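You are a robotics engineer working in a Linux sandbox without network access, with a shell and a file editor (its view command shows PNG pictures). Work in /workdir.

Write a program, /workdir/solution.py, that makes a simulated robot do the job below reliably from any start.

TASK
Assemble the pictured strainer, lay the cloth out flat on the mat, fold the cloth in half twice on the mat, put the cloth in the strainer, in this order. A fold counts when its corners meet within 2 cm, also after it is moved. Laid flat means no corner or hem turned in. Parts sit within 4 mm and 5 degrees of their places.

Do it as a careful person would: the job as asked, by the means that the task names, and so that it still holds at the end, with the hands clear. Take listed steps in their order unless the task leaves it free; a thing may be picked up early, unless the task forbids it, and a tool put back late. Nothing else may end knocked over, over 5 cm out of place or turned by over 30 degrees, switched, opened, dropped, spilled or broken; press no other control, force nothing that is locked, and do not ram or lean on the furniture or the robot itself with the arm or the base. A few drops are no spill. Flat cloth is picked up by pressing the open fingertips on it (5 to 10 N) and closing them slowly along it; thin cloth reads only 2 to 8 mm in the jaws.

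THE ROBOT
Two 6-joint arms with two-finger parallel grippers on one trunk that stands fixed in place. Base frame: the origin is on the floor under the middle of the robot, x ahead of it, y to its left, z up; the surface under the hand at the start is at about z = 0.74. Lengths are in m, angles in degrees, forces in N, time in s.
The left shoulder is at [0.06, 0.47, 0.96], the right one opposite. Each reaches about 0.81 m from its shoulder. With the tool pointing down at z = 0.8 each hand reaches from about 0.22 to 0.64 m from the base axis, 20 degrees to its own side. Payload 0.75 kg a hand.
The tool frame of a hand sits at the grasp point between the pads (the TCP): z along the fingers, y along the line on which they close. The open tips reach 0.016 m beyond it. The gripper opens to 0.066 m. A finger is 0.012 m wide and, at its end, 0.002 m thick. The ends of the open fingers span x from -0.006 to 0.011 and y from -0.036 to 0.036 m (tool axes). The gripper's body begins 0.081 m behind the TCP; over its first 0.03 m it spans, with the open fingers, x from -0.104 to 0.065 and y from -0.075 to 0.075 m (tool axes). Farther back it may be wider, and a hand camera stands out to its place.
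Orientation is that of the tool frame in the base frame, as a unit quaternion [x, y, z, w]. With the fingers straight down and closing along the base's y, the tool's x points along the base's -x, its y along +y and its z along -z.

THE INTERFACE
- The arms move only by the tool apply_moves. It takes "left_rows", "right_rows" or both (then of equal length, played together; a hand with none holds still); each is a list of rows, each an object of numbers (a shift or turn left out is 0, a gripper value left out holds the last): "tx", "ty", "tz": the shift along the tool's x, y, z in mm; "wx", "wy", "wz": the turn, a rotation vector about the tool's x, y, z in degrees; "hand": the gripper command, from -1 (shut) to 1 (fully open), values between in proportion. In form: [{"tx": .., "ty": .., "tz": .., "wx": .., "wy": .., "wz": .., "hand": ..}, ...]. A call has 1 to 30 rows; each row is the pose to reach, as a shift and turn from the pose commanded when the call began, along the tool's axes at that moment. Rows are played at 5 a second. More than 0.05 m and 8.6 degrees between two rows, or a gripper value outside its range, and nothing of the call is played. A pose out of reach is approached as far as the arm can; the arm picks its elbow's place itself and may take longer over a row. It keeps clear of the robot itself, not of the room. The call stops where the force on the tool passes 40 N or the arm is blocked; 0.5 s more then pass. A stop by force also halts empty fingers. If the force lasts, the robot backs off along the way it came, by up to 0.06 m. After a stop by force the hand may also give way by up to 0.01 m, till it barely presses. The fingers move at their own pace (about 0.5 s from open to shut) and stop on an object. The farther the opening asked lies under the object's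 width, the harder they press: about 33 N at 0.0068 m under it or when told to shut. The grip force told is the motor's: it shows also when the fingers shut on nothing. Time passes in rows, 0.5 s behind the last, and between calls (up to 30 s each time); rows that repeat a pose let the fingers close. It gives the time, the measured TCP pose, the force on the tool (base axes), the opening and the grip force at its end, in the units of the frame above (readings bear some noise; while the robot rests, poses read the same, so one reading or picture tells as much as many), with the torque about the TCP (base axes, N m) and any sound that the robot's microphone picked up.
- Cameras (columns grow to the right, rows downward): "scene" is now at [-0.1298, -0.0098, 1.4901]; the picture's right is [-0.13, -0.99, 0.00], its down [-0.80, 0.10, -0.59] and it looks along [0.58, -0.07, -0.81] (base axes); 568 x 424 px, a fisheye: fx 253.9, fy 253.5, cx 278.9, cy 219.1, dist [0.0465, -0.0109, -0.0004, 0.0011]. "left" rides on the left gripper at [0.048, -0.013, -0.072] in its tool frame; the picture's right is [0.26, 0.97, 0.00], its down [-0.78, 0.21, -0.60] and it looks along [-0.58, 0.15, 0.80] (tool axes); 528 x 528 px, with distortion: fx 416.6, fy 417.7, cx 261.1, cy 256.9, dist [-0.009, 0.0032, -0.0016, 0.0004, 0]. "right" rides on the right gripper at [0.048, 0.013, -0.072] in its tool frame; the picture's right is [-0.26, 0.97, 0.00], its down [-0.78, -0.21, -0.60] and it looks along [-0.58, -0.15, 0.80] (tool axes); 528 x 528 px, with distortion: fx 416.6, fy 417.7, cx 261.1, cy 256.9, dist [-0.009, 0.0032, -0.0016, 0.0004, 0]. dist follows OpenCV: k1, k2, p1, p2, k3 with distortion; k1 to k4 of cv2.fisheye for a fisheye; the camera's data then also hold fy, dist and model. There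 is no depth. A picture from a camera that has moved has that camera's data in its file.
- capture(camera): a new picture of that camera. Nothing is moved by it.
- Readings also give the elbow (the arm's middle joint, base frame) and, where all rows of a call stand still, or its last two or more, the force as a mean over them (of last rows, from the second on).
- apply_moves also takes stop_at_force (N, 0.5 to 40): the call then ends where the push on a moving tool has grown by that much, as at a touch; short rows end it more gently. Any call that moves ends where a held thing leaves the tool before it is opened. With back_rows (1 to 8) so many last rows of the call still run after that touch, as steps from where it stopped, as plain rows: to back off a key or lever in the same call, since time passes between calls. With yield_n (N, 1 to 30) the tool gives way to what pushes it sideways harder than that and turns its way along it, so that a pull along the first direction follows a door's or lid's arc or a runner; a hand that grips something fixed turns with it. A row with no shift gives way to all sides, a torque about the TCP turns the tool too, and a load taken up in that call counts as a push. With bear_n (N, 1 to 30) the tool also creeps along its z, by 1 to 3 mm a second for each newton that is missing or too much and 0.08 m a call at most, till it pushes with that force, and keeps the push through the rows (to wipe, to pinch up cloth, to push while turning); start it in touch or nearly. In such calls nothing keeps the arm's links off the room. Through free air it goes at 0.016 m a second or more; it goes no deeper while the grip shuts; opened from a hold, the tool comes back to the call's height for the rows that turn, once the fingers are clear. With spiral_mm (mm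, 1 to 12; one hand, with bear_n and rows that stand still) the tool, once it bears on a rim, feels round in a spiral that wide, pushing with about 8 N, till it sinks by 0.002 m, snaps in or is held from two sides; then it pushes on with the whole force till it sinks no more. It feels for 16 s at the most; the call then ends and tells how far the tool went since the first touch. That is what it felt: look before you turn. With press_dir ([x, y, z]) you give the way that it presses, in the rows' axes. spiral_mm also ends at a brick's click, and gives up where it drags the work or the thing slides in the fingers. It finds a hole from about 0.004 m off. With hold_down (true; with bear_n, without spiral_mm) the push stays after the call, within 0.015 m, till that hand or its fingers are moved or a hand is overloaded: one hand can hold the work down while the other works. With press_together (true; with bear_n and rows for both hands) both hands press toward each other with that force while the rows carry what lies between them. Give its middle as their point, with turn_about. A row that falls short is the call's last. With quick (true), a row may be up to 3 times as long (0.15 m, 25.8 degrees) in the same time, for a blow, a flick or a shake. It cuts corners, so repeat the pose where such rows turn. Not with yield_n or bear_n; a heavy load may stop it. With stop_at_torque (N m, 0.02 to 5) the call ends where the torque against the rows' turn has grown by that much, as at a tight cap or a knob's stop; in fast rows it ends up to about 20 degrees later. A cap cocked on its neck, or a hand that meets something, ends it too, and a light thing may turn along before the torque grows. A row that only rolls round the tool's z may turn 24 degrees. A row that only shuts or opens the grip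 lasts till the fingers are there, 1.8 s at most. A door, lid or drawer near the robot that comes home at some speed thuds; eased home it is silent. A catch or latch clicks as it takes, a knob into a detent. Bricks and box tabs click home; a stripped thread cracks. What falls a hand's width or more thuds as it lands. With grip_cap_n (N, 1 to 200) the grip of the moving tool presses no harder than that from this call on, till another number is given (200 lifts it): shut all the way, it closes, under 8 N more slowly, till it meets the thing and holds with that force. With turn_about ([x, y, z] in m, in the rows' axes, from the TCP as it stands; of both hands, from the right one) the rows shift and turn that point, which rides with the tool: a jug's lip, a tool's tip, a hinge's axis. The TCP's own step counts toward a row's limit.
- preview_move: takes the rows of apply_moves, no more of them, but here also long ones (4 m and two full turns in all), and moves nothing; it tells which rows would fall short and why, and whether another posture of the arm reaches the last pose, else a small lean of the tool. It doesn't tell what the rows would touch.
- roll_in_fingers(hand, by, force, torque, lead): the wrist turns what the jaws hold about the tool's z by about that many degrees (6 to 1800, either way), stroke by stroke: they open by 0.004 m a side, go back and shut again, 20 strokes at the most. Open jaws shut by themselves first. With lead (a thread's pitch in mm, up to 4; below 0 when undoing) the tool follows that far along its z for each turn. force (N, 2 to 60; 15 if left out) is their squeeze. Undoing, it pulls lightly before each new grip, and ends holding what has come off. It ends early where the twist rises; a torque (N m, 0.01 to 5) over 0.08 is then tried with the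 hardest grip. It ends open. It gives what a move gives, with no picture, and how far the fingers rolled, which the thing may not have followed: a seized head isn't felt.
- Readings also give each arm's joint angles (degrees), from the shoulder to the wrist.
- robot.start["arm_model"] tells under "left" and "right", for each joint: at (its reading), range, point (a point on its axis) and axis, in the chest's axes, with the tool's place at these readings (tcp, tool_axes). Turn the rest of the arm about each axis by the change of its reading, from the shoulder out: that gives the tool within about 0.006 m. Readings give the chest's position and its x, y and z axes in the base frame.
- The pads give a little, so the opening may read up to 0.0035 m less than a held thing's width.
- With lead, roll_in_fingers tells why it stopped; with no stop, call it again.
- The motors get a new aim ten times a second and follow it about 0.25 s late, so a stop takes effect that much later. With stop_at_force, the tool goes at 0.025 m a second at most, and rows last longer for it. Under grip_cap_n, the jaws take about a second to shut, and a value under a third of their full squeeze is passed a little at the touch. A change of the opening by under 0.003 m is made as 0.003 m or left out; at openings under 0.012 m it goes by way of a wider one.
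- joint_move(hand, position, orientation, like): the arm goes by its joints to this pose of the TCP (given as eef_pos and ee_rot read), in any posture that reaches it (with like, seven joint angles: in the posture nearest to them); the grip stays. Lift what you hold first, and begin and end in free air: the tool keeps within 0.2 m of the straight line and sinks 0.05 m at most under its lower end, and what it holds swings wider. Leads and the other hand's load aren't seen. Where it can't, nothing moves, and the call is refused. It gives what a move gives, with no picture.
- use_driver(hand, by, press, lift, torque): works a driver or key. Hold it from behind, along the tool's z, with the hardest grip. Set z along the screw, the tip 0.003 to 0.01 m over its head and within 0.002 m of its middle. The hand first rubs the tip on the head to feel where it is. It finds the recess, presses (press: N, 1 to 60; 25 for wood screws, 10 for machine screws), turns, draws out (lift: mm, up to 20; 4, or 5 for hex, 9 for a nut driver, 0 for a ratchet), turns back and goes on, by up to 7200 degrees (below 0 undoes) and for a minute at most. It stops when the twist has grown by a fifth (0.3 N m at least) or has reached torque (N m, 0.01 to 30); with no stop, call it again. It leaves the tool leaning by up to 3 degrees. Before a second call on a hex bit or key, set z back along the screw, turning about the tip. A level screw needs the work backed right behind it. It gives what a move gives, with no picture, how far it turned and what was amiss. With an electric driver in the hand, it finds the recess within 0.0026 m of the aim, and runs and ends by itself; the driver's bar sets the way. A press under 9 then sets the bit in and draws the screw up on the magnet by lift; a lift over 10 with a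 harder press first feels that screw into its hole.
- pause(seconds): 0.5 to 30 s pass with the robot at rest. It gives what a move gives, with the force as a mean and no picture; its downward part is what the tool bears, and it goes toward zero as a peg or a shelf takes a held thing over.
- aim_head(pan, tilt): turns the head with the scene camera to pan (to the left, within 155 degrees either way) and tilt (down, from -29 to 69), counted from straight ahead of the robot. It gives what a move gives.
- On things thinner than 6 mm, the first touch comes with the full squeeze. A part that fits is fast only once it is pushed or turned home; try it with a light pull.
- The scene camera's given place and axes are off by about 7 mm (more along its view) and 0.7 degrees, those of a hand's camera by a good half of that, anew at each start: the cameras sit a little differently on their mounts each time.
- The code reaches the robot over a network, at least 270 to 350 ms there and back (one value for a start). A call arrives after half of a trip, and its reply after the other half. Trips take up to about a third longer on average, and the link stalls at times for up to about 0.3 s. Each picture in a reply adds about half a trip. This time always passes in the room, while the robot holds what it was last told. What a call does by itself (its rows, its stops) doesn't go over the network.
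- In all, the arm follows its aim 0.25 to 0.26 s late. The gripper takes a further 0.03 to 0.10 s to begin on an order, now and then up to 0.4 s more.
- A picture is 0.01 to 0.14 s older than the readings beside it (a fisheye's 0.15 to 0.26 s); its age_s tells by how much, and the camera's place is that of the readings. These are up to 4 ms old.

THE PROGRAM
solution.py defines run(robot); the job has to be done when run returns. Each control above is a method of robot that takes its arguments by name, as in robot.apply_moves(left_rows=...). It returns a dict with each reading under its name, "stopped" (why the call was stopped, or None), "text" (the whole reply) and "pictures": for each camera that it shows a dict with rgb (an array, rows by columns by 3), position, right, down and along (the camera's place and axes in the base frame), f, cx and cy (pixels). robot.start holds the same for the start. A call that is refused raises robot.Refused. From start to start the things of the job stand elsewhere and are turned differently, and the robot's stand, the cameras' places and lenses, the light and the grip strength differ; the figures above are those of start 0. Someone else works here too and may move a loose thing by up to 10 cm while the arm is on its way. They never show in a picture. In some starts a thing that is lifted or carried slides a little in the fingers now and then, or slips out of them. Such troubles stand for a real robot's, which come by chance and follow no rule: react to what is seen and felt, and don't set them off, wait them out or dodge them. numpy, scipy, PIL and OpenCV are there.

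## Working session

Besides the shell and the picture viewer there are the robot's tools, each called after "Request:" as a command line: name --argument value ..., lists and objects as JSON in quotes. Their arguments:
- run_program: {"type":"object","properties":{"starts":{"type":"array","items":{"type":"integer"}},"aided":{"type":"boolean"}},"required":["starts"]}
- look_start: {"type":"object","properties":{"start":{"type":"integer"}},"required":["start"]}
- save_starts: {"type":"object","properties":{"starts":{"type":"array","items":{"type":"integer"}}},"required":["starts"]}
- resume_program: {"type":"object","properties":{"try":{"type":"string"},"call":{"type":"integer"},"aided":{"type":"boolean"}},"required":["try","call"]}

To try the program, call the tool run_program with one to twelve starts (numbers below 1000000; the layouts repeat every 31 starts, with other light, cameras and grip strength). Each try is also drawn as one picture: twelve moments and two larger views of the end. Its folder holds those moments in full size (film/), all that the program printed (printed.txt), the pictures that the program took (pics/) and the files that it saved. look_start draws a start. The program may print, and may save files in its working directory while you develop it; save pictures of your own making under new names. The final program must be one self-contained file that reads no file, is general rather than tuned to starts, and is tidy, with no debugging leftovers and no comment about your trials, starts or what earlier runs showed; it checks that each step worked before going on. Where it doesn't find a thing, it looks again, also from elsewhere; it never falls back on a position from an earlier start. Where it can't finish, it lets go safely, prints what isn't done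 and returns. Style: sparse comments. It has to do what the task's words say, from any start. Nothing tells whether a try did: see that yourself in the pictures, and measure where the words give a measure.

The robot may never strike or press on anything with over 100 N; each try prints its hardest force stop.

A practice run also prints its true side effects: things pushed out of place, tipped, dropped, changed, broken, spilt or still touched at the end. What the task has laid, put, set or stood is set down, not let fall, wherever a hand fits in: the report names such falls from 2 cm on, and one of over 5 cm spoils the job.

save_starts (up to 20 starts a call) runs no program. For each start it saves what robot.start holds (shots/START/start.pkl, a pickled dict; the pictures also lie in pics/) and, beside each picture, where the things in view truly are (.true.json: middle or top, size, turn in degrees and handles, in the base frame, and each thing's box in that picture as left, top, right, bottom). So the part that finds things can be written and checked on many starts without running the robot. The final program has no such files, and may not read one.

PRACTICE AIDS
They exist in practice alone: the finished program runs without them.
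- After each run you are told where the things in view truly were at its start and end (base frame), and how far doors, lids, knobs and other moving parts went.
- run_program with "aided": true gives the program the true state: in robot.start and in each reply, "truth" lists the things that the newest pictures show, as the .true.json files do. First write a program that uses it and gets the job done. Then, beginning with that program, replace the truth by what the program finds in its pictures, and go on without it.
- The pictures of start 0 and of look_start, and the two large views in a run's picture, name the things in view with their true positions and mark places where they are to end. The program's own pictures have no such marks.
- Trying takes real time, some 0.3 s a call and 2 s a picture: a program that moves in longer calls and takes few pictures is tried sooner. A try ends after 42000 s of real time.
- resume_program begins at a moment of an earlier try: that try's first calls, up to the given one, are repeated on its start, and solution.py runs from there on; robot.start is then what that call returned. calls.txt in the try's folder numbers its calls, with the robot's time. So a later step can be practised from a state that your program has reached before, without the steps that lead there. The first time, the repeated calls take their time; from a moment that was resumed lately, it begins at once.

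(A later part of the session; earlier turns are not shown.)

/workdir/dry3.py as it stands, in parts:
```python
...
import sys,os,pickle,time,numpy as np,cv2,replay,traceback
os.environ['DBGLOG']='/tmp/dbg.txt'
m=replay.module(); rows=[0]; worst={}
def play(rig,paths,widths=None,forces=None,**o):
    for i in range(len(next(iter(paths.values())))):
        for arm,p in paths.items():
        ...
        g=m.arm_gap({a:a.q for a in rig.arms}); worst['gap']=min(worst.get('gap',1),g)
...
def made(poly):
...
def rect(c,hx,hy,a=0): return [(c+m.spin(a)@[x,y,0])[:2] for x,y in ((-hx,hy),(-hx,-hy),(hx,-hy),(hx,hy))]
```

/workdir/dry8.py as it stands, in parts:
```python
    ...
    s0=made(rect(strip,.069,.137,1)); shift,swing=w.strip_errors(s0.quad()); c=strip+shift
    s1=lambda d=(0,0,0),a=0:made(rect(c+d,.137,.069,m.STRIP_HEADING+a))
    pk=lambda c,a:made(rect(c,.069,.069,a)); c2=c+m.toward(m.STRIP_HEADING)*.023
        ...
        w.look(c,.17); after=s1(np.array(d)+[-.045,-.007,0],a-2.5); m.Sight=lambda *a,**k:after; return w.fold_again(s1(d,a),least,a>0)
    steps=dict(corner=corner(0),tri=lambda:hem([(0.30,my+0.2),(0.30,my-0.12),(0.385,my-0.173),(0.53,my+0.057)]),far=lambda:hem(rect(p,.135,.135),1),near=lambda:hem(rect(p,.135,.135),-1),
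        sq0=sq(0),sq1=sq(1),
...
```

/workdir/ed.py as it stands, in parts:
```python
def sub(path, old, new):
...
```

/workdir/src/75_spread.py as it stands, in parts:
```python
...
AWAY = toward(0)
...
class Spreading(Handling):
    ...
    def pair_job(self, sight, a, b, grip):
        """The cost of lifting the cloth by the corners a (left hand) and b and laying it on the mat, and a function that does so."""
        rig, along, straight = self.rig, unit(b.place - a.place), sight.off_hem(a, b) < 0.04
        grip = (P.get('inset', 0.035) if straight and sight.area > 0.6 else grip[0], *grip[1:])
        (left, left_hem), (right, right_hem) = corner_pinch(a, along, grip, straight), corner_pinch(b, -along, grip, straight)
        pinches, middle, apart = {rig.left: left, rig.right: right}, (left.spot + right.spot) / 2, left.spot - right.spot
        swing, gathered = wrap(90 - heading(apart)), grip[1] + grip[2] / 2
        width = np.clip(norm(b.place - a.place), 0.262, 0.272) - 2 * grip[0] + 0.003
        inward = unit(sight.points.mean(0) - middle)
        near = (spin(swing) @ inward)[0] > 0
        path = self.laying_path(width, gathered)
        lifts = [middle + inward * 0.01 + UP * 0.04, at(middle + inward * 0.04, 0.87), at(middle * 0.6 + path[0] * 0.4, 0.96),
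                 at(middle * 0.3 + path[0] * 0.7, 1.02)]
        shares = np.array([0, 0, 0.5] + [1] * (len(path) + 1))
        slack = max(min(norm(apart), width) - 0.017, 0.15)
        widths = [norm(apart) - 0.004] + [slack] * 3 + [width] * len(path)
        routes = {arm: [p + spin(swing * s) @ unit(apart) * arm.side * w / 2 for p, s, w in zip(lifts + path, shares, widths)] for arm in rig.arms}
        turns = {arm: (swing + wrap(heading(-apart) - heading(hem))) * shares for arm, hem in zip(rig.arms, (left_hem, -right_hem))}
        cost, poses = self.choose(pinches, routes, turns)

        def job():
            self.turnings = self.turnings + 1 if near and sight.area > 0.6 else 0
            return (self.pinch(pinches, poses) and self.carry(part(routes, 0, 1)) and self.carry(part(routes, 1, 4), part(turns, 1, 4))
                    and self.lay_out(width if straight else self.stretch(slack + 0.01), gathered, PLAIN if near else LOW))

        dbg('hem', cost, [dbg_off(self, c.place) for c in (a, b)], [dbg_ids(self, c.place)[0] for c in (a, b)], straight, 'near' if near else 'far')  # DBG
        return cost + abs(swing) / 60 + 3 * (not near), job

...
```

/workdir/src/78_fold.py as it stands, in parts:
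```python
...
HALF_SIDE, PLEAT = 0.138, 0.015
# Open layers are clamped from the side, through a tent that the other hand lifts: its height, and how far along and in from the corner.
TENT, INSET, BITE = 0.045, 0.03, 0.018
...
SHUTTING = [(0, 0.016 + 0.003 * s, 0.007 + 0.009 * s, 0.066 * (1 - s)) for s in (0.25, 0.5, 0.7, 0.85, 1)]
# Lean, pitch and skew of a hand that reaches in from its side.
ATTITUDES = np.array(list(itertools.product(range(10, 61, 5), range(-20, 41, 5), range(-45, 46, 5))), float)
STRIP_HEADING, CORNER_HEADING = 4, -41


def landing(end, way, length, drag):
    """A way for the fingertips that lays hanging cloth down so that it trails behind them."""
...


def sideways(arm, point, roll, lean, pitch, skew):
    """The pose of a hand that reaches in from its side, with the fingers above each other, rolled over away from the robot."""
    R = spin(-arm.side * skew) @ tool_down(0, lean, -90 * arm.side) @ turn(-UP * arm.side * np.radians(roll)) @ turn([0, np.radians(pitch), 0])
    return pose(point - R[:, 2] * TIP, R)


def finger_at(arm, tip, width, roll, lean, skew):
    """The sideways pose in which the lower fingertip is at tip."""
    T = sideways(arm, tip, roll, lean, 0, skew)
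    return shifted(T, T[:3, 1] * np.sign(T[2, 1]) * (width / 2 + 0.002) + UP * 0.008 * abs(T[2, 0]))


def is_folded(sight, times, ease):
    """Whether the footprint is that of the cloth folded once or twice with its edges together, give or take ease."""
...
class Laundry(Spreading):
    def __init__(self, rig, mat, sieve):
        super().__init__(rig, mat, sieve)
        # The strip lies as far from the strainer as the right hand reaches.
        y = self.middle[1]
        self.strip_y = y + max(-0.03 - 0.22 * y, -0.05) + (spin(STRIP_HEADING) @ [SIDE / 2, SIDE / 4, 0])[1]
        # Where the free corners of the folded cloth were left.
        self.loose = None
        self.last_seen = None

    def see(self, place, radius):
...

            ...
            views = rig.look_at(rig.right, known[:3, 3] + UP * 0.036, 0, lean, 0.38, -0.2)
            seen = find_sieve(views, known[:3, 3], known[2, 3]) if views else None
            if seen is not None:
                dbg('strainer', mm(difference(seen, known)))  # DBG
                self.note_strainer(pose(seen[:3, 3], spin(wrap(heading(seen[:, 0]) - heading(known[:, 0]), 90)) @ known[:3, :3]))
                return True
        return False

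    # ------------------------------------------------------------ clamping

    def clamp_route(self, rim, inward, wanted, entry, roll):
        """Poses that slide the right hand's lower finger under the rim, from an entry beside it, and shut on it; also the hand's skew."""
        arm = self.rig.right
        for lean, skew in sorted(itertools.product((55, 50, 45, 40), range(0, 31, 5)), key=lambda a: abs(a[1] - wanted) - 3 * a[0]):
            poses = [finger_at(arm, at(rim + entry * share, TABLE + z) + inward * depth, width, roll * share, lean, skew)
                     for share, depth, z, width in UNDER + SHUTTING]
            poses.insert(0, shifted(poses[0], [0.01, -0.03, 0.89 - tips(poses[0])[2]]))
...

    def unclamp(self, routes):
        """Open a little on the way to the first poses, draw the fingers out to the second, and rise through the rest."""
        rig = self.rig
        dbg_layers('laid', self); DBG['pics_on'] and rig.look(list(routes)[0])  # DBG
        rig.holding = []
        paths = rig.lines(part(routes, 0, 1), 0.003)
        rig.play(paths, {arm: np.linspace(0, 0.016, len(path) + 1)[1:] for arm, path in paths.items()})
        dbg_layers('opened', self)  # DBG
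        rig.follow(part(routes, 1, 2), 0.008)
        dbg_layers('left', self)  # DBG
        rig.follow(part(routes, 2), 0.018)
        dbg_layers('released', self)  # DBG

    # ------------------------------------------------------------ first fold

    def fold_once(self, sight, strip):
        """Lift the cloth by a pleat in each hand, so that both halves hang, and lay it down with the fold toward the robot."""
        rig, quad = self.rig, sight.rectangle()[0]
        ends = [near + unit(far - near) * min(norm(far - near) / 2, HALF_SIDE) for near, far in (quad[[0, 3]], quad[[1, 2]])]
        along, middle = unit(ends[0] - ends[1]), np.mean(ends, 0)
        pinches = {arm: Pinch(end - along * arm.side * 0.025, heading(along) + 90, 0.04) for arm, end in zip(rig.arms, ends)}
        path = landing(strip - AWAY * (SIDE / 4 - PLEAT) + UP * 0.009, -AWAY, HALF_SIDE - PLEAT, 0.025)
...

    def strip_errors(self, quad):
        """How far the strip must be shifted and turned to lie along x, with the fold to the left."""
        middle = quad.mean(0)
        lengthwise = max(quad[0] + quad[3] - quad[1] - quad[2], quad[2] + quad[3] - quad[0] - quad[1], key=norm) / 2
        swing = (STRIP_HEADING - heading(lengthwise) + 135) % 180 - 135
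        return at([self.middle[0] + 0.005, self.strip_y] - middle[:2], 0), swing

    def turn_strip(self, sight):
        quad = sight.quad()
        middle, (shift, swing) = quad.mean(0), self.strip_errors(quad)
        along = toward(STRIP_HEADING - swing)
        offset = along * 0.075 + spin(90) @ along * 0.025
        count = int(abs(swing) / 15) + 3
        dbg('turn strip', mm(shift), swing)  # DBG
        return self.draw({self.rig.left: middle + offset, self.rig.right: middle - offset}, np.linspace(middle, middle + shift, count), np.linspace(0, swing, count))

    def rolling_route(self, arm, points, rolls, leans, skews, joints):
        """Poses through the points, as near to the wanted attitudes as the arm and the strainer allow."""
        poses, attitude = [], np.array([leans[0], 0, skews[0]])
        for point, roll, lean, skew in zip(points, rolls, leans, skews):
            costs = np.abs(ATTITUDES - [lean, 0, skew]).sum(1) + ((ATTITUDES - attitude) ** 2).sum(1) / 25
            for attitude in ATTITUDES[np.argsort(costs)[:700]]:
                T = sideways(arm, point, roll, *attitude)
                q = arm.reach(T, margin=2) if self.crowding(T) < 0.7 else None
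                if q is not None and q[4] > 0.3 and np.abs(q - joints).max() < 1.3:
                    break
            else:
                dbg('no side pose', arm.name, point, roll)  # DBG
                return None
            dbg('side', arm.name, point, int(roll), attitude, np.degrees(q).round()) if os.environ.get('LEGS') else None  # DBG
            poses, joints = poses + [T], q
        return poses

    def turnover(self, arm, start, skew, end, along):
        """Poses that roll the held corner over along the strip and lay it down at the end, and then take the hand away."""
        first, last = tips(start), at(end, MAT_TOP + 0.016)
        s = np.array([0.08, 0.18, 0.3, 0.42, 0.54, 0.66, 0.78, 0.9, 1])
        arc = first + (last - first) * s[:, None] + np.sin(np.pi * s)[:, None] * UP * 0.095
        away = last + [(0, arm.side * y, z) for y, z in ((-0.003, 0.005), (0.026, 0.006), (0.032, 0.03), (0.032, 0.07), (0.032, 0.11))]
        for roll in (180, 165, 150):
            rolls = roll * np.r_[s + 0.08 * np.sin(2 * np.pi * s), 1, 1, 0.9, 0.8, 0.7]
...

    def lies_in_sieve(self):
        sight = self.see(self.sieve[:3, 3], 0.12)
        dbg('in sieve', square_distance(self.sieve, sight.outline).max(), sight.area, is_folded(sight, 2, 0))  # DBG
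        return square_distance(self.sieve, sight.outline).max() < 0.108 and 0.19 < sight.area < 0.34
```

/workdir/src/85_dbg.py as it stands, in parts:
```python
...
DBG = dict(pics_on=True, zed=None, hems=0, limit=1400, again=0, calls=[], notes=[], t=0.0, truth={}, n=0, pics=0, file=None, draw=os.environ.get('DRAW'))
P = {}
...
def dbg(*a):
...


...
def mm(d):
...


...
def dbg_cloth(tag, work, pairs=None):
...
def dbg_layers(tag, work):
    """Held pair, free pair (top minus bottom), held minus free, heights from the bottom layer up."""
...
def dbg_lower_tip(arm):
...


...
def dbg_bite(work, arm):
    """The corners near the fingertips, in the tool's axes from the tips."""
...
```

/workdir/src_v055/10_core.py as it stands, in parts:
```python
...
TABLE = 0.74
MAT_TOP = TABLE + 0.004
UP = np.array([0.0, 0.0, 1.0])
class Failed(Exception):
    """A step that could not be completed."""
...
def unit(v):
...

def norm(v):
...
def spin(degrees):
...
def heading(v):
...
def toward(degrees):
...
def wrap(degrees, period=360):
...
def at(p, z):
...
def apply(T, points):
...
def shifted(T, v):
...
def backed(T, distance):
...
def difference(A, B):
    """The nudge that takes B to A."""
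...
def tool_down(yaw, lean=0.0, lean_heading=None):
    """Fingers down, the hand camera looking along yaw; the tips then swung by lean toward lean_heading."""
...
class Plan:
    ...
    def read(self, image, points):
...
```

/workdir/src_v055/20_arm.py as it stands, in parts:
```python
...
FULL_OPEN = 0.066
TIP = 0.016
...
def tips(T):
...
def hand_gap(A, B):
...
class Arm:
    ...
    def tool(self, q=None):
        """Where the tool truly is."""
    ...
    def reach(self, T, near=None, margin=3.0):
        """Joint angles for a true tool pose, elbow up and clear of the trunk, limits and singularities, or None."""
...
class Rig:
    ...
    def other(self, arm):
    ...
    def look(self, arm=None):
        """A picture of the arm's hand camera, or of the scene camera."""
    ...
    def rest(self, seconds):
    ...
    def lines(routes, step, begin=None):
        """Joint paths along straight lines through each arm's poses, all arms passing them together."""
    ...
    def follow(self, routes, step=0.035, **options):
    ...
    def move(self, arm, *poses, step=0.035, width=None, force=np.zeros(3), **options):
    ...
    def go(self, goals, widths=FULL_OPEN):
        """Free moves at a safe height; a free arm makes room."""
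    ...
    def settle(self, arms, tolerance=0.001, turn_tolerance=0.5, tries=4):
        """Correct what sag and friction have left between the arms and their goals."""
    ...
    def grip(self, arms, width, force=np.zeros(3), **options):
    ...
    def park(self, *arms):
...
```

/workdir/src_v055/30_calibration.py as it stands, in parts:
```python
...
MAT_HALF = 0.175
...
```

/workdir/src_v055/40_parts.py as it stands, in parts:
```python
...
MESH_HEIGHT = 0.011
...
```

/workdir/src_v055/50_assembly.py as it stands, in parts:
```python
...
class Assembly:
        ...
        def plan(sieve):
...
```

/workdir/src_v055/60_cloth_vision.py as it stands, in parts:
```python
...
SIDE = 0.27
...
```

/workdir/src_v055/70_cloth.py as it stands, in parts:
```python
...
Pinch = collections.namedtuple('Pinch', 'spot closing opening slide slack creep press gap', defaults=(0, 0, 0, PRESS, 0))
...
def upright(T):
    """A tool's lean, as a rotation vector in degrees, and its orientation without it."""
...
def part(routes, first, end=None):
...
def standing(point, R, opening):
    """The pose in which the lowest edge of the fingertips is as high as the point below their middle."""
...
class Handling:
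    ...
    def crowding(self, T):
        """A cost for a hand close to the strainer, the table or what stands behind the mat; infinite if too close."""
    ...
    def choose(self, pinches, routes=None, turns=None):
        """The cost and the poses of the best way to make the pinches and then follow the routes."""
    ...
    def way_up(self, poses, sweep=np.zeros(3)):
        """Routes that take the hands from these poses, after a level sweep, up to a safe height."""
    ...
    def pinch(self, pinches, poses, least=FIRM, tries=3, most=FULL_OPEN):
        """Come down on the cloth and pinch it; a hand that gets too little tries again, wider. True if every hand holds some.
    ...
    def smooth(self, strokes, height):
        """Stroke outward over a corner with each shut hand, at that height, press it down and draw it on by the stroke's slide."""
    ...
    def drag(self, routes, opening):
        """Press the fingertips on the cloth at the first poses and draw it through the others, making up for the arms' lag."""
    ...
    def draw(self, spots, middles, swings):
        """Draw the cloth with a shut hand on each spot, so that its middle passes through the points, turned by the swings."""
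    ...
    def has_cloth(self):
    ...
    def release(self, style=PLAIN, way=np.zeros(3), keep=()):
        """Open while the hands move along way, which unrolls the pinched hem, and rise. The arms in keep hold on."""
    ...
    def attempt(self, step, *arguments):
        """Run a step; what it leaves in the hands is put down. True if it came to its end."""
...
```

```bash
cd /workdir && cp -r src src_v056 && python3 - <<'E'
from ed import sub
f='78_fold.py'
s=open('src/'+f).read()
def between(a,b,new):
    global s
    i=s.index(a); j=s.index(b); s=s[:i]+new+s[j:]
between("# Open layers are clamped","# Lean, pitch and skew",'''# A pinch takes only the top layer, so layers are clamped from the side: how far along and in from their corner, and what the jaws then read.
INSET, BITE = 0.03, 0.018
TWO_LAYERS, FOUR_LAYERS = 0.002, 0.003
# The lower fingertip's way at the mat's edge: how far inward, how high above the table, and the opening.
SETTING = [(-0.03, 0.15, 0.046), (-0.003, 0.012, 0.046), (0, 0, 0.046)]
SHUTTING = [(0.004 * s, 0.006 + 0.009 * s, 0.046 * (1 - s)) for s in (0, 0.3, 0.6, 0.8, 1)]
''')
s=s.replace("STRIP_HEADING, CORNER_HEADING = 4, -41\n","")
between("        # The strip lies as far","        # Where the free corners",'''        # The strip's open near corner lies by the mat's left edge, and its far end in both arms' reach.
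        self.strip_heading = -12 - 180 * self.middle[1]
        self.strip_place = self.middle + [-0.008, MAT_HALF - 0.012 - (spin(self.strip_heading) @ [INSET - HALF_SIDE, HALF_SIDE / 2, 0])[1], 0]
        self.packet_place = self.middle + [-0.085, MAT_HALF - 0.085, 0]
''')
between("    # ------------------------------------------------------------ clamping","    def unclamp(",'''    # ------------------------------------------------------------ sliding and clamping

    def sliding_route(self, arm, spot, place, swing, yaw):
        """Cost and poses that draw the open fingertips from the spot to the place, turning them by swing."""
        poses, cost, lean, joints = [], 0, 0, None
        for share in np.linspace(0, 1, 3 + int(abs(swing) / 25)):
            for lean in sorted(range(-48, 49, 4), key=lambda a: abs(a) + 0.5 * abs(a - lean)):
                T = standing(at(spot + (place - spot) * share ** 2, MAT_TOP + 0.004), tool_down(yaw + swing * share, lean), 0)
                q = arm.reach(T, margin=3)
                if (q is not None and (joints is None or np.abs(q - joints).max() < 1) and self.crowding(T) < 0.5
                        and all(hand_gap(T, other.tool()) > 0.008 for other in self.rig.holding)):
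                    break
            else:
                return np.inf, arm, None
            poses, cost, joints = poses + [T], cost + abs(lean), q
        return cost, arm, poses

    def slide(self, spots, shift, swing=0):
        """Slide the folded cloth with a free hand on the first of the spots that it reaches."""
        for spot in spots:
            options = (self.sliding_route(arm, spot, spot + shift, swing, yaw)
                       for arm in self.rig.arms if arm not in self.rig.holding for yaw in range(0, 360, 20))
            for cost, arm, poses in sorted(options, key=lambda option: option[0]):
                if poses and self.way_up({arm: poses[0]}) and self.way_up({arm: poses[-1]}):
                    dbg('slide', arm.name, cost, spot, shift, swing, np.round(poses[-1][:3, 0], 1))  # DBG
                    return self.drag({arm: poses}, FULL_OPEN)
        return False

    def scoop_route(self, rim, inward, wanted):
        """Poses that set the left hand's lower finger on the table beside the mat, in line with the rim, and shut the hand.

        Also returns the hand's skew, and how far the rim is from the finger.
        """
        arm, out = self.rig.left, self.mat[:3, 1]
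        for lean, skew in sorted(itertools.product((55, 50, 45), range(0, 36, 5)), key=lambda a: abs(a[1] - wanted) - 3 * a[0]):
            gap = (MAT_HALF + 0.003 + 0.007 * np.sin(np.radians(skew)) - (rim - self.middle) @ out) / (-inward @ out)
            poses = [finger_at(arm, at(rim + inward * (depth - gap), TABLE + z), width, lean, skew) for depth, z, width in SETTING + SHUTTING]
            if all(arm.reach(T, margin=2) is not None and self.crowding(T) < 0.9 for T in poses):
                dbg('scoop', lean, skew, wanted, gap, tips(poses[-1]), np.degrees(arm.reach(poses[-1], margin=2)).round())  # DBG
                return poses, skew, gap
        raise Failed('the hand does not reach the mat\\'s edge')

    def squeeze(self, route, marks):
        arm = self.rig.left
        path = self.rig.lines({arm: route}, 0.05)[arm]
        return self.rig.play({arm: path}, {arm: np.interp(np.linspace(0, len(marks) - 1, len(path)), range(len(marks)), [mark[2] for mark in marks])})

    def back_out(self, route):
        rig = self.rig
        rig.holding = [arm for arm in rig.holding if arm is rig.right]
        self.squeeze(route[-2:len(SETTING) - 1:-1], SHUTTING[-2::-1])
        rig.move(rig.left, shifted(route[len(SETTING)], [0, 0.045, 0.004]), step=0.012)

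    def scoop(self, route, spots, shift, least):
        """The right hand slides the cloth off the mat's edge onto the left one's lower finger. That hand shuts, and keeps what reads as all layers."""
        rig, left = self.rig, self.rig.left
        rig.go({left: route[0]}, SETTING[0][2])
        rig.move(left, route[1], step=0.02)
        rig.settle([left], 0.001, 0.7, 3)
        rig.holding = [left]
        done = rig.move(left, route[2], step=0.004) and rig.move(left, route[2], force=-3 * UP)
        dbg('set', mm(difference(left.tool(), route[2])), dbg_lower_tip(left))  # DBG
        done = done and self.slide(spots, shift)
        dbg_layers('pushed', self); DBG['pics_on'] and rig.look(left)  # DBG
        done = done and self.squeeze(route[len(SETTING):], SHUTTING) and left.width > least
        dbg_layers('clamped', self); dbg_bite(self, left); DBG['pics_on'] and rig.look(left)  # DBG
        if not done:
            self.back_out(route)
        return done

''')
between("    def unclamp(","    # ------------------------------------------------------------ first fold",'''    def rolling_route(self, arm, start, points, rolls, leans, skews):
        """Sideways poses through the points, as near to the wanted attitudes as the arm and the strainer allow, or None."""
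        poses, attitude, joints = [], np.array([leans[0], 0, skews[0]]), arm.reach(start, margin=-3)
        for point, roll, lean, skew in zip(points, rolls, leans, skews):
            costs = np.abs(ATTITUDES - [lean, 0, skew]).sum(1) + ((ATTITUDES - attitude) ** 2).sum(1) / 25
            for attitude in ATTITUDES[np.argsort(costs)[:700]]:
                T = sideways(arm, point, roll, *attitude)
                q = arm.reach(T, margin=2) if self.crowding(T) < 0.7 else None
                if q is not None and q[4] > 0.3 and (joints is None or np.abs(q - joints).max() < 1.3):
                    break
            else:
                dbg('no side pose', arm.name, point, roll)  # DBG
                return None
            dbg('side', arm.name, point, int(roll), attitude, np.degrees(q).round()) if os.environ.get('LEGS') else None  # DBG
            poses, joints = poses + [T], q
        return poses

    def unclamp(self, arm, route):
        """Open a little on the way to the first pose, draw the fingers out to the second, and rise through the rest."""
        rig = self.rig
        dbg_layers('laid', self); DBG['pics_on'] and rig.look(arm)  # DBG
        rig.holding = []
        path = rig.lines({arm: route[:1]}, 0.003)[arm]
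        rig.play({arm: path}, {arm: np.linspace(0, 0.016, len(path) + 1)[1:]})
        dbg_layers('opened', self)  # DBG
        rig.move(arm, route[1], step=0.008)
        rig.move(arm, *route[2:], step=0.018)
        dbg_layers('released', self)  # DBG

''')
between("    def strip_errors(","    def lies_in_sieve(",'''    def strip_errors(self, quad):
        """How far the strip must be shifted and turned to lie in its place, with the fold to the right."""
        lengthwise = max(quad[0] + quad[3] - quad[1] - quad[2], quad[2] + quad[3] - quad[0] - quad[1], key=norm)
        return at(self.strip_place - quad.mean(0), 0), (self.strip_heading - heading(lengthwise) + 45) % 180 - 45

    def turn_strip(self, sight):
        quad = sight.quad()
        middle, (shift, swing) = quad.mean(0), self.strip_errors(quad)
        offset, count = spin(self.strip_heading - swing) @ [0.075, -0.025, 0], int(abs(swing) / 15) + 3
        dbg('turn strip', mm(shift), swing)  # DBG
        return self.draw({self.rig.left: middle - offset, self.rig.right: middle + offset},
                         np.linspace(middle, middle + shift, count), np.linspace(0, swing, count))

    def turnover(self, start, skew, end, along):
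        """Poses that roll the corner in the left hand over along the strip and lay it down at the end, and then take the hand away."""
        last, s = at(end, MAT_TOP + 0.016), ARC
        away = [last + spin(90) @ along * out + UP * z for out, z in ((-0.003, 0.005), (0.026, 0.006), (0.032, 0.03), (0.032, 0.07), (0.032, 0.11))]
        leans, skews = [60] * 7 + [55, 50, 50, 50, 45, 40, 35], skew - 2 * (skew + heading(along)) * np.r_[s, [1] * 5]
        for roll in (180, 165, 150):
            rolls = roll * np.r_[s + 0.08 * np.sin(2 * np.pi * s), 1, 1, 0.9, 0.8, 0.7]
            route = self.rolling_route(self.rig.left, start, [*arc(tips(start), last), *away], rolls, leans, skews)
            if route:
                dbg('turnover', roll, int(skews[-1]), -90 - int(heading(route[-6][:3, 2])), int(norm(upright(route[-6])[0])), last)  # DBG
                return route
        raise Failed('the hands do not reach across the cloth')

    def pinch_fold(self, middle, skew):
        """While the left hand holds its corner, the right one pinches the hem by the fold. Returns the routes that turn both over."""
        (left, right), sight = self.rig.arms, self.look(middle, 0.17)
        if not sight.found:
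            return None
        quad, held = sight.quad(), left.tool(left.goal)
        fold, rim, hem = unit(quad[[2, 3, 3]] - quad[[1, 0, 2]])
        dbg('pulled', mm(quad - [0, self.middle[1], 0])[:, :2].tolist(), mm(np.array([rim, spin(-90) @ rim]) @ (tips(held) - quad[0]))); dbg_cloth('pulled', self)  # DBG
        route = self.turnover(held, skew, quad[3] - rim * INSET - hem * BITE, rim)
        pinches = {right: Pinch(quad[1] + fold * 0.027 + hem * 0.016, heading(fold), 0.034, 0.014, slack=15, creep=0.005)}
        points = {right: arc(pinches[right].spot + UP * 0.012, at(quad[2] - fold * 0.027 + hem * 0.018, MAT_TOP + 0.014))}
        poses = self.choose(pinches, points)[1]
        planned = poses and self.pinch(pinches, poses) and self.plan({right: right.tool(right.goal)}, points)[1]
        dbg_layers('both', self)  # DBG
        return planned and {left: route} | planned

    def fold_again(self, sight, least):
        """Clamp the strip's open near corner, pinch the other near corner, and lay both on the far ones."""
        rig, quad, routes = self.rig, sight.quad(), None
        along = unit(quad[3] - quad[0])
        rim, inward = quad[0] + along * INSET, spin(-90) @ along
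        clamp, skew, gap = self.scoop_route(rim, inward, 5 - heading(along))
        shift = -inward * (gap + P.get('push', 0.013))
        if not self.scoop(clamp, [rim + along * 0.025 + inward * depth for depth in (0.075, 0.09, 0.105)], shift, least):
            return False
        with contextlib.suppress(Failed):
            routes = self.pinch_fold(sight.middle + shift, skew)
        if not routes:
            self.back_out(clamp)
        if not (routes and rig.follow(part(routes, 0, len(ARC)), 0.014)):
            return False
        rig.settle(rig.arms, 0.002, 1, 2)
        dbg_layers('over', self); DBG['pics_on'] and rig.look(rig.right)  # DBG
        self.release(keep=[rig.left])
        self.unclamp(rig.left, routes[rig.left][len(ARC):])
        return True

    def pat(self, sight):
        """Press the stack of free corners down."""
        quad = sight.quad()
        outward = unit(quad[3] - quad.mean(0))
        return self.smooth({self.rig.left: Pinch(quad[3] - outward * 0.02, heading(outward), 0, slack=90, press=5)}, 0.013)

    def fold_twice(self, sight, ease):
        """Returns the sight of the folded cloth, or None if it has to be laid flat again."""
        strip = self.place - AWAY * 0.03
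        done = self.attempt(self.fold_once, sight, strip)
        sight = self.see(strip, 0.17 if done else 0.19)
        self.loose, tolerance = sight.quad()[3] if done else None, 0.8
        for rounds in range(7):
            if not is_folded(sight, 1, max(ease, 0.003) if rounds else ease):
                break
            shift, swing = self.strip_errors(sight.quad())
            dbg('strip errors', mm(shift), swing)  # DBG
            if max(abs(shift[0]) / 0.015, abs(shift[1] - 0.002 * swing) / 0.009, abs(swing) / 5) < tolerance:
                done, tolerance = self.attempt(self.fold_again, sight, TWO_LAYERS - ease / 20), 0.6
                sight = self.see(sight.middle + toward(self.strip_heading) * 0.068 + [0, 0.02, 0], 0.12) if done else self.see(sight.middle, 0.17)
            else:
                self.attempt(self.turn_strip, sight)
                sight, tolerance = self.see(self.strip_place, 0.17), tolerance + 0.2
            self.loose = sight.quad()[3]
        if sight.area > 0.36:
            return None
        self.attempt(self.pat, sight)
        return self.see(sight.middle, 0.12)

    # ------------------------------------------------------------ stowing

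    def ways_into_sieve(self, start, skew, inset):
        """The left hand's route that hangs the cloth up with its free corners to the right, and the right hand's that takes it there into the sieve."""
        (left, right), first, aloft = self.rig.arms, tips(start), np.array([0.43, 0.04, 1.0])
        s = np.linspace(0, 1, 7)[1:]
        up = self.rolling_route(left, start, first + (aloft - first) * np.c_[s ** 2, s ** 2, s], 90 * s ** 2, 55 - 35 * s, skew * (1 - s))
        if not up:
            raise Failed('the hand does not get the cloth up')
        taken = sideways(right, apply(up[-1], [inset - BITE, 0, TIP + 0.015]), 90, 55, 0, 0)
        held = spin(wrap(heading(self.sieve[:, 0]), 90)) @ [INSET - SIDE / 4, BITE - SIDE / 4, 0]
        path = landing(self.sieve[:3, 3] + held + UP * (MESH_HEIGHT + 0.018), unit(held), 0.157, 0.015)
        points = [*np.linspace(tips(taken), path[0] + UP * 0.02, 5)[1:], *path[1:]]
        points += [path[-1] + (0, y, z) for y, z in ((0.002, 0.004), (-0.022, 0.016), (-0.028, 0.04), (-0.028, 0.11))]
        s = np.clip(np.arange(1, len(points) + 1) / 4, 0, 1)
        down = self.rolling_route(right, taken, points, 90 - 90 * s, 55 - 15 * s, -15 * s)
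        if not down:
            raise Failed('the hand does not reach into the strainer')
        dbg('leans', [int(norm(upright(T)[0])) for T in up + down], int(heading(down[-5][:3, 2])), hand_gap(up[-1], taken))  # DBG
        return up, [taken, *down]

    def hand_over(self, taken, least):
        rig, (left, right) = self.rig, self.rig.arms
        rig.go({right: backed(taken, 0.06)})
        rig.settle(rig.arms, 0.002, 1, 2)
        dbg_layers('offered', self); dbg_bite(self, left); DBG['pics_on'] and rig.look(right)  # DBG
        for deeper in (0, 0.005):
            if rig.move(right, backed(taken, -deeper), step=0.012) and rig.grip([right], 0) and right.width > least:
                break
            dbg_layers('missed', self)  # DBG
            rig.grip([right], FULL_OPEN)
        else:
            rig.move(right, backed(taken, 0.06))
            rig.park(right)
            return False
        dbg_layers('clamped', self); dbg_bite(self, right)  # DBG
        rig.holding = [right]
        rig.grip([left], 0.03)
        rig.move(left, shifted(left.tool(left.goal), [0, 0.04, 0.04]), step=0.015)
        rig.park(left)
        return True

    def lift_into_sieve(self, sight, least):
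        """Clamp the cloth by its stack of free corners, pass it to the right hand, and lay it into the sieve."""
        rig, quad, inset = self.rig, sight.quad(), 0.042
        along = unit(quad[3] - quad[0])
        rim, inward = quad[0] + along * inset, spin(-90) @ along
        clamp, skew, gap = self.scoop_route(rim, inward, -heading(along))
        up, down = self.ways_into_sieve(clamp[-1], skew, inset)
        spots = [rim + along * 0.02 + inward * depth for depth in (0.075, 0.09, 0.105)]
        if not (self.scoop(clamp, spots, -inward * (gap + P.get('push', 0.013)), least) and rig.park(rig.right) is None
                and rig.move(rig.left, *up, step=0.018) and self.hand_over(down[0], least) and rig.move(rig.right, *down[1:5], step=0.018)):
            return False
        rig.rest(0.8)
        dbg_layers('hung', self); DBG['pics_on'] and rig.look()  # DBG
        if not (self.has_cloth() and rig.move(rig.right, *down[5:-4], step=0.016) and self.has_cloth()):
            return False
        self.unclamp(rig.right, down[-4:])
        return True

    def stow(self, sight, ease):
        """Bring the folded cloth to the mat's left edge, free corners first, and lift it into the sieve. True if it was let go there."""
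        tolerance = 0.8
        for rounds in range(8):
            quad = sight.quad()
            middle, self.loose = quad.mean(0), min(quad, key=lambda p: norm(p - self.loose))
            if not is_folded(sight, 2, max(ease, 0.003) if rounds else ease):
                return False
            shift, swing = at(self.packet_place - middle, 0), wrap(135 - heading(self.loose - middle))
            dbg('packet errors', mm(shift), swing)  # DBG
            if max(norm(shift) / 0.013, abs(swing) / 7) < tolerance:
                if self.attempt(self.lift_into_sieve, sight, FOUR_LAYERS - ease / 20):
                    return True
                tolerance = 0.6
            elif self.attempt(self.slide, [middle], shift, swing):
                self.loose, middle, tolerance = self.packet_place + spin(swing) @ (self.loose - middle), self.packet_place, tolerance + 0.2
            sight = self.see(middle, 0.12)
        return False

''')
s=s.replace('''def finger_at(arm, tip, width, roll, lean, skew):''','''def finger_at(arm, tip, width, lean, skew):''').replace("T = sideways(arm, tip, roll, lean, 0, skew)","T = sideways(arm, tip, 0, lean, 0, skew)").replace(" + UP * 0.008 * abs(T[2, 0]))",")")
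s=s.replace('''def sideways(arm''','''def arc(first, last):
    return first + (last - first) * ARC[:, None] + np.sin(np.pi * ARC)[:, None] * UP * 0.095


def sideways(arm''').replace("range(-45, 46, 5))), float)\n","range(-45, 46, 5))), float)\nARC = np.array([0.08, 0.18, 0.3, 0.42, 0.54, 0.66, 0.78, 0.9, 1])\n")
open('src/'+f,'w').write(s)
sub('75_spread.py',"        grip = (P.get('inset', 0.035) if straight and sight.area > 0.6 else grip[0], *grip[1:])\n","")
s=open('dry8.py').read()
between("    s1=lambda","    steps=dict(",'''    H=w.strip_heading
    s1=lambda d=(0,0,0),a=0:made(rect(c+d,.137,.069,H+a))
    pk=lambda c,a:made(rect(c,.069,.069,a)); c2=c+m.toward(H)*.068+m.toward(H+90)*.028; c3=w.packet_place
    def st(d,a):
        w.look(c3,.12); s=pk(c3+d,a); return w.lift_into_sieve(s,.003)
    def two(d=(0,0,0),a=0,least=.002):
        w.look(c,.17); after=s1(np.array(d)+m.toward(H+90)*(.03-d[1]+.002*a),a-2); m.Sight=lambda *a,**k:after; return w.fold_again(s1(d,a),least)
''')
between("        two_l=","        look=",'''        two_l=lambda:two((.01,.016,0),4.5),two_r=lambda:two((-.01,-.016,0),-4.5),two_f=lambda:two((.015,-.005,0),-4.5),two_n=lambda:two((-.015,0.005,0),4.5),
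        two_back=lambda:two(least=.004),
        pat=lambda:(w.look(c2,.12),w.pat(pk(c2,H-3)))[1],
        slide=lambda:(w.look(c2,.12),w.slide([c2],c3-c2,93-H))[1],slide_b=lambda:(w.look(c3,.12),w.slide([c3+[0,.03,0]],np.array([0,-.03,0]),8))[1],
        stow=lambda:st([0,0,0],0),stow_l=lambda:st([0,.012,0],7),stow_r=lambda:st([0,-.012,0],-7),stow_f=lambda:st([.012,0,0],7),stow_n=lambda:st([-.012,0,0],-7),
''')
open('dry8.py','w').write(s)
E
sed -i "s#os.environ\['DBGLOG'\]='/tmp/dbg.txt'#os.environ.setdefault('DBGLOG','/tmp/dbg.txt')#" dry3.py
cat > dd.sh <<'E'
python3 build.py src/90_main.py && (timeout 570 python3 dry8.py -0.05 0 "$@" > /tmp/d1.txt 2>&1 & DBGLOG=/tmp/dbg2.txt timeout 570 python3 dry8.py 0.05 0.1 "$@" > /tmp/d2.txt 2>&1; wait; cat /tmp/d1.txt /tmp/d2.txt | cut -c1-170)
E
sh dd.sh turn two pat slide stow
```

```text
-0.05 turn True rows 69 cpu 6.9 {'jump': 0.123, 'gap': 0.012}
-0.05 turn_2 True rows 71 cpu 7.6 {'jump': 0.207, 'gap': 0.011}
-0.05 turn_3 True rows 76 cpu 8.2 {'jump': 0.139, 'gap': 0.011}
-0.05 turn_b True rows 54 cpu 4.1 {'jump': 0.181, 'gap': 0.01}
-0.05 two True rows 152 cpu 1.4 {'jump': 0.168, 'gap': 0.011}
-0.05 two_l True rows 166 cpu 1.5 {'jump': 0.192, 'gap': 0.012}
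-0.05 two_r True rows 167 cpu 1.3 {'jump': 0.2, 'gap': 0.013}
-0.05 two_f True rows 163 cpu 1.4 {'jump': 0.184, 'gap': 0.006}
-0.05 two_n True rows 167 cpu 1.5 {'jump': 0.18, 'gap': 0.008}
-0.05 two_back False rows 92 cpu 0.7 {'jump': 0.168, 'gap': 0.011}
-0.05 pat True rows 62 cpu 0.9 {'jump': 0.198, 'gap': 0.013}
-0.05 slide True rows 77 cpu 0.7 {'jump': 0.149, 'gap': 0.018}
-0.05 slide_b True rows 41 cpu 0.6 {'jump': 0.116, 'gap': 0.396}
-0.05 stow True rows 219 cpu 1.0 {'jump': 0.228, 'gap': 0.008}
-0.05 stow_l True rows 223 cpu 1.0 {'jump': 0.235, 'gap': 0.005}
-0.05 stow_r True rows 224 cpu 0.9 {'jump': 0.202, 'gap': 0.012}
-0.05 stow_f True rows 224 cpu 1.0 {'jump': 0.228, 'gap': 0.01}
-0.05 stow_n True rows 223 cpu 0.9 {'jump': 0.204, 'gap': 0.012}
0.0 turn True rows 68 cpu 8.7 {'jump': 0.153, 'gap': 0.011}
0.0 turn_2 True rows 68 cpu 8.9 {'jump': 0.185, 'gap': 0.011}
0.0 turn_3 True rows 70 cpu 7.6 {'jump': 0.185, 'gap': 0.012}
0.0 turn_b True rows 59 cpu 4.1 {'jump': 0.185, 'gap': 0.01}
0.0 two True rows 160 cpu 1.3 {'jump': 0.225, 'gap': 0.016}
0.0 two_l True rows 166 cpu 1.2 {'jump': 0.253, 'gap': 0.023}
0.0 two_r True rows 166 cpu 1.3 {'jump': 0.198, 'gap': 0.012}
0.0 two_f True rows 165 cpu 1.3 {'jump': 0.193, 'gap': 0.023}
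0.0 two_n True rows 166 cpu 1.2 {'jump': 0.225, 'gap': 0.02}
0.0 two_back False rows 90 cpu 0.6 {'jump': 0.177, 'gap': 0.016}
0.0 pat True rows 63 cpu 0.8 {'jump': 0.139, 'gap': 0.018}
0.0 slide True rows 81 cpu 0.7 {'jump': 0.145, 'gap': 0.018}
0.0 slide_b True rows 52 cpu 0.6 {'jump': 0.203, 'gap': 0.446}
0.0 stow True rows 216 cpu 0.9 {'jump': 0.235, 'gap': 0.022}
0.0 stow_l True rows 217 cpu 0.8 {'jump': 0.237, 'gap': 0.022}
0.0 stow_r True rows 217 cpu 0.8 {'jump': 0.212, 'gap': 0.018}
0.0 stow_f True rows 220 cpu 0.9 {'jump': 0.234, 'gap': 0.017}
0.0 stow_n True rows 216 cpu 0.9 {'jump': 0.214, 'gap': 0.013}
0.05 turn True rows 70 cpu 5.3 {'jump': 0.139, 'gap': 0.011}
0.05 turn_2 True rows 66 cpu 5.2 {'jump': 0.153, 'gap': 0.011}
0.05 turn_3 True rows 68 cpu 5.6 {'jump': 0.201, 'gap': 0.012}
0.05 turn_b True rows 59 cpu 3.6 {'jump': 0.263, 'gap': 0.011}
0.05 two True rows 166 cpu 1.4 {'jump': 0.263, 'gap': 0.011}
0.05 two_l True rows 164 cpu 1.4 {'jump': 0.263, 'gap': 0.011}
0.05 two_r True rows 166 cpu 1.3 {'jump': 0.263, 'gap': 0.011}
0.05 two_f True rows 164 cpu 1.3 {'jump': 0.263, 'gap': 0.011}
0.05 two_n True rows 164 cpu 1.2 {'jump': 0.263, 'gap': 0.01}
0.05 two_back False rows 87 cpu 0.5 {'jump': 0.263, 'gap': 0.011}
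0.05 pat True rows 77 cpu 1.0 {'jump': 0.17, 'gap': 0.099}
0.05 slide True rows 57 cpu 0.6 {'jump': 0.165, 'gap': 0.52}
0.05 slide_b True rows 53 cpu 0.5 {'jump': 0.13, 'gap': 0.496}
0.05 stow True rows 220 cpu 0.7 {'jump': 0.222, 'gap': 0.025}
0.05 stow_l True rows 216 cpu 0.7 {'jump': 0.223, 'gap': 0.025}
0.05 stow_r True rows 217 cpu 0.7 {'jump': 0.221, 'gap': 0.025}
0.05 stow_f True rows 217 cpu 0.7 {'jump': 0.222, 'gap': 0.025}
0.05 stow_n True rows 217 cpu 0.7 {'jump': 0.222, 'gap': 0.025}
0.1 turn True rows 66 cpu 5.5 {'jump': 0.209, 'gap': 0.012}
0.1 turn_2 True rows 66 cpu 5.4 {'jump': 0.211, 'gap': 0.012}
0.1 turn_3 True rows 66 cpu 6.1 {'jump': 0.272, 'gap': 0.012}
0.1 turn_b FAILED the hands do not reach across the cloth rows 12 cpu 2.4 {'jump': 0.15, 'gap': 0.039}
0.1 two False rows 31 cpu 0.6 {'jump': 0.096, 'gap': 0.04}
0.1 two_l True rows 154 cpu 1.5 {'jump': 0.431, 'gap': 0.04}
0.1 two_r False rows 56 cpu 0.6 {'jump': 0.092, 'gap': 0.029}
0.1 two_f False rows 43 cpu 0.5 {'jump': 0.106, 'gap': 0.04}
0.1 two_n True rows 151 cpu 1.3 {'jump': 0.202, 'gap': 0.04}
0.1 two_back False rows 54 cpu 0.6 {'jump': 0.096, 'gap': 0.017}
0.1 pat True rows 70 cpu 1.1 {'jump': 0.235, 'gap': 0.08}
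0.1 slide True rows 60 cpu 0.6 {'jump': 0.124, 'gap': 0.547}
0.1 slide_b True rows 54 cpu 0.4 {'jump': 0.129, 'gap': 0.544}
0.1 stow True rows 223 cpu 0.9 {'jump': 0.186, 'gap': 0.025}
0.1 stow_l True rows 217 cpu 0.8 {'jump': 0.186, 'gap': 0.025}
0.1 stow_r True rows 215 cpu 0.9 {'jump': 0.188, 'gap': 0.025}
0.1 stow_f True rows 218 cpu 0.8 {'jump': 0.186, 'gap': 0.025}
0.1 stow_n True rows 217 cpu 0.8 {'jump': 0.189, 'gap': 0.025}
```

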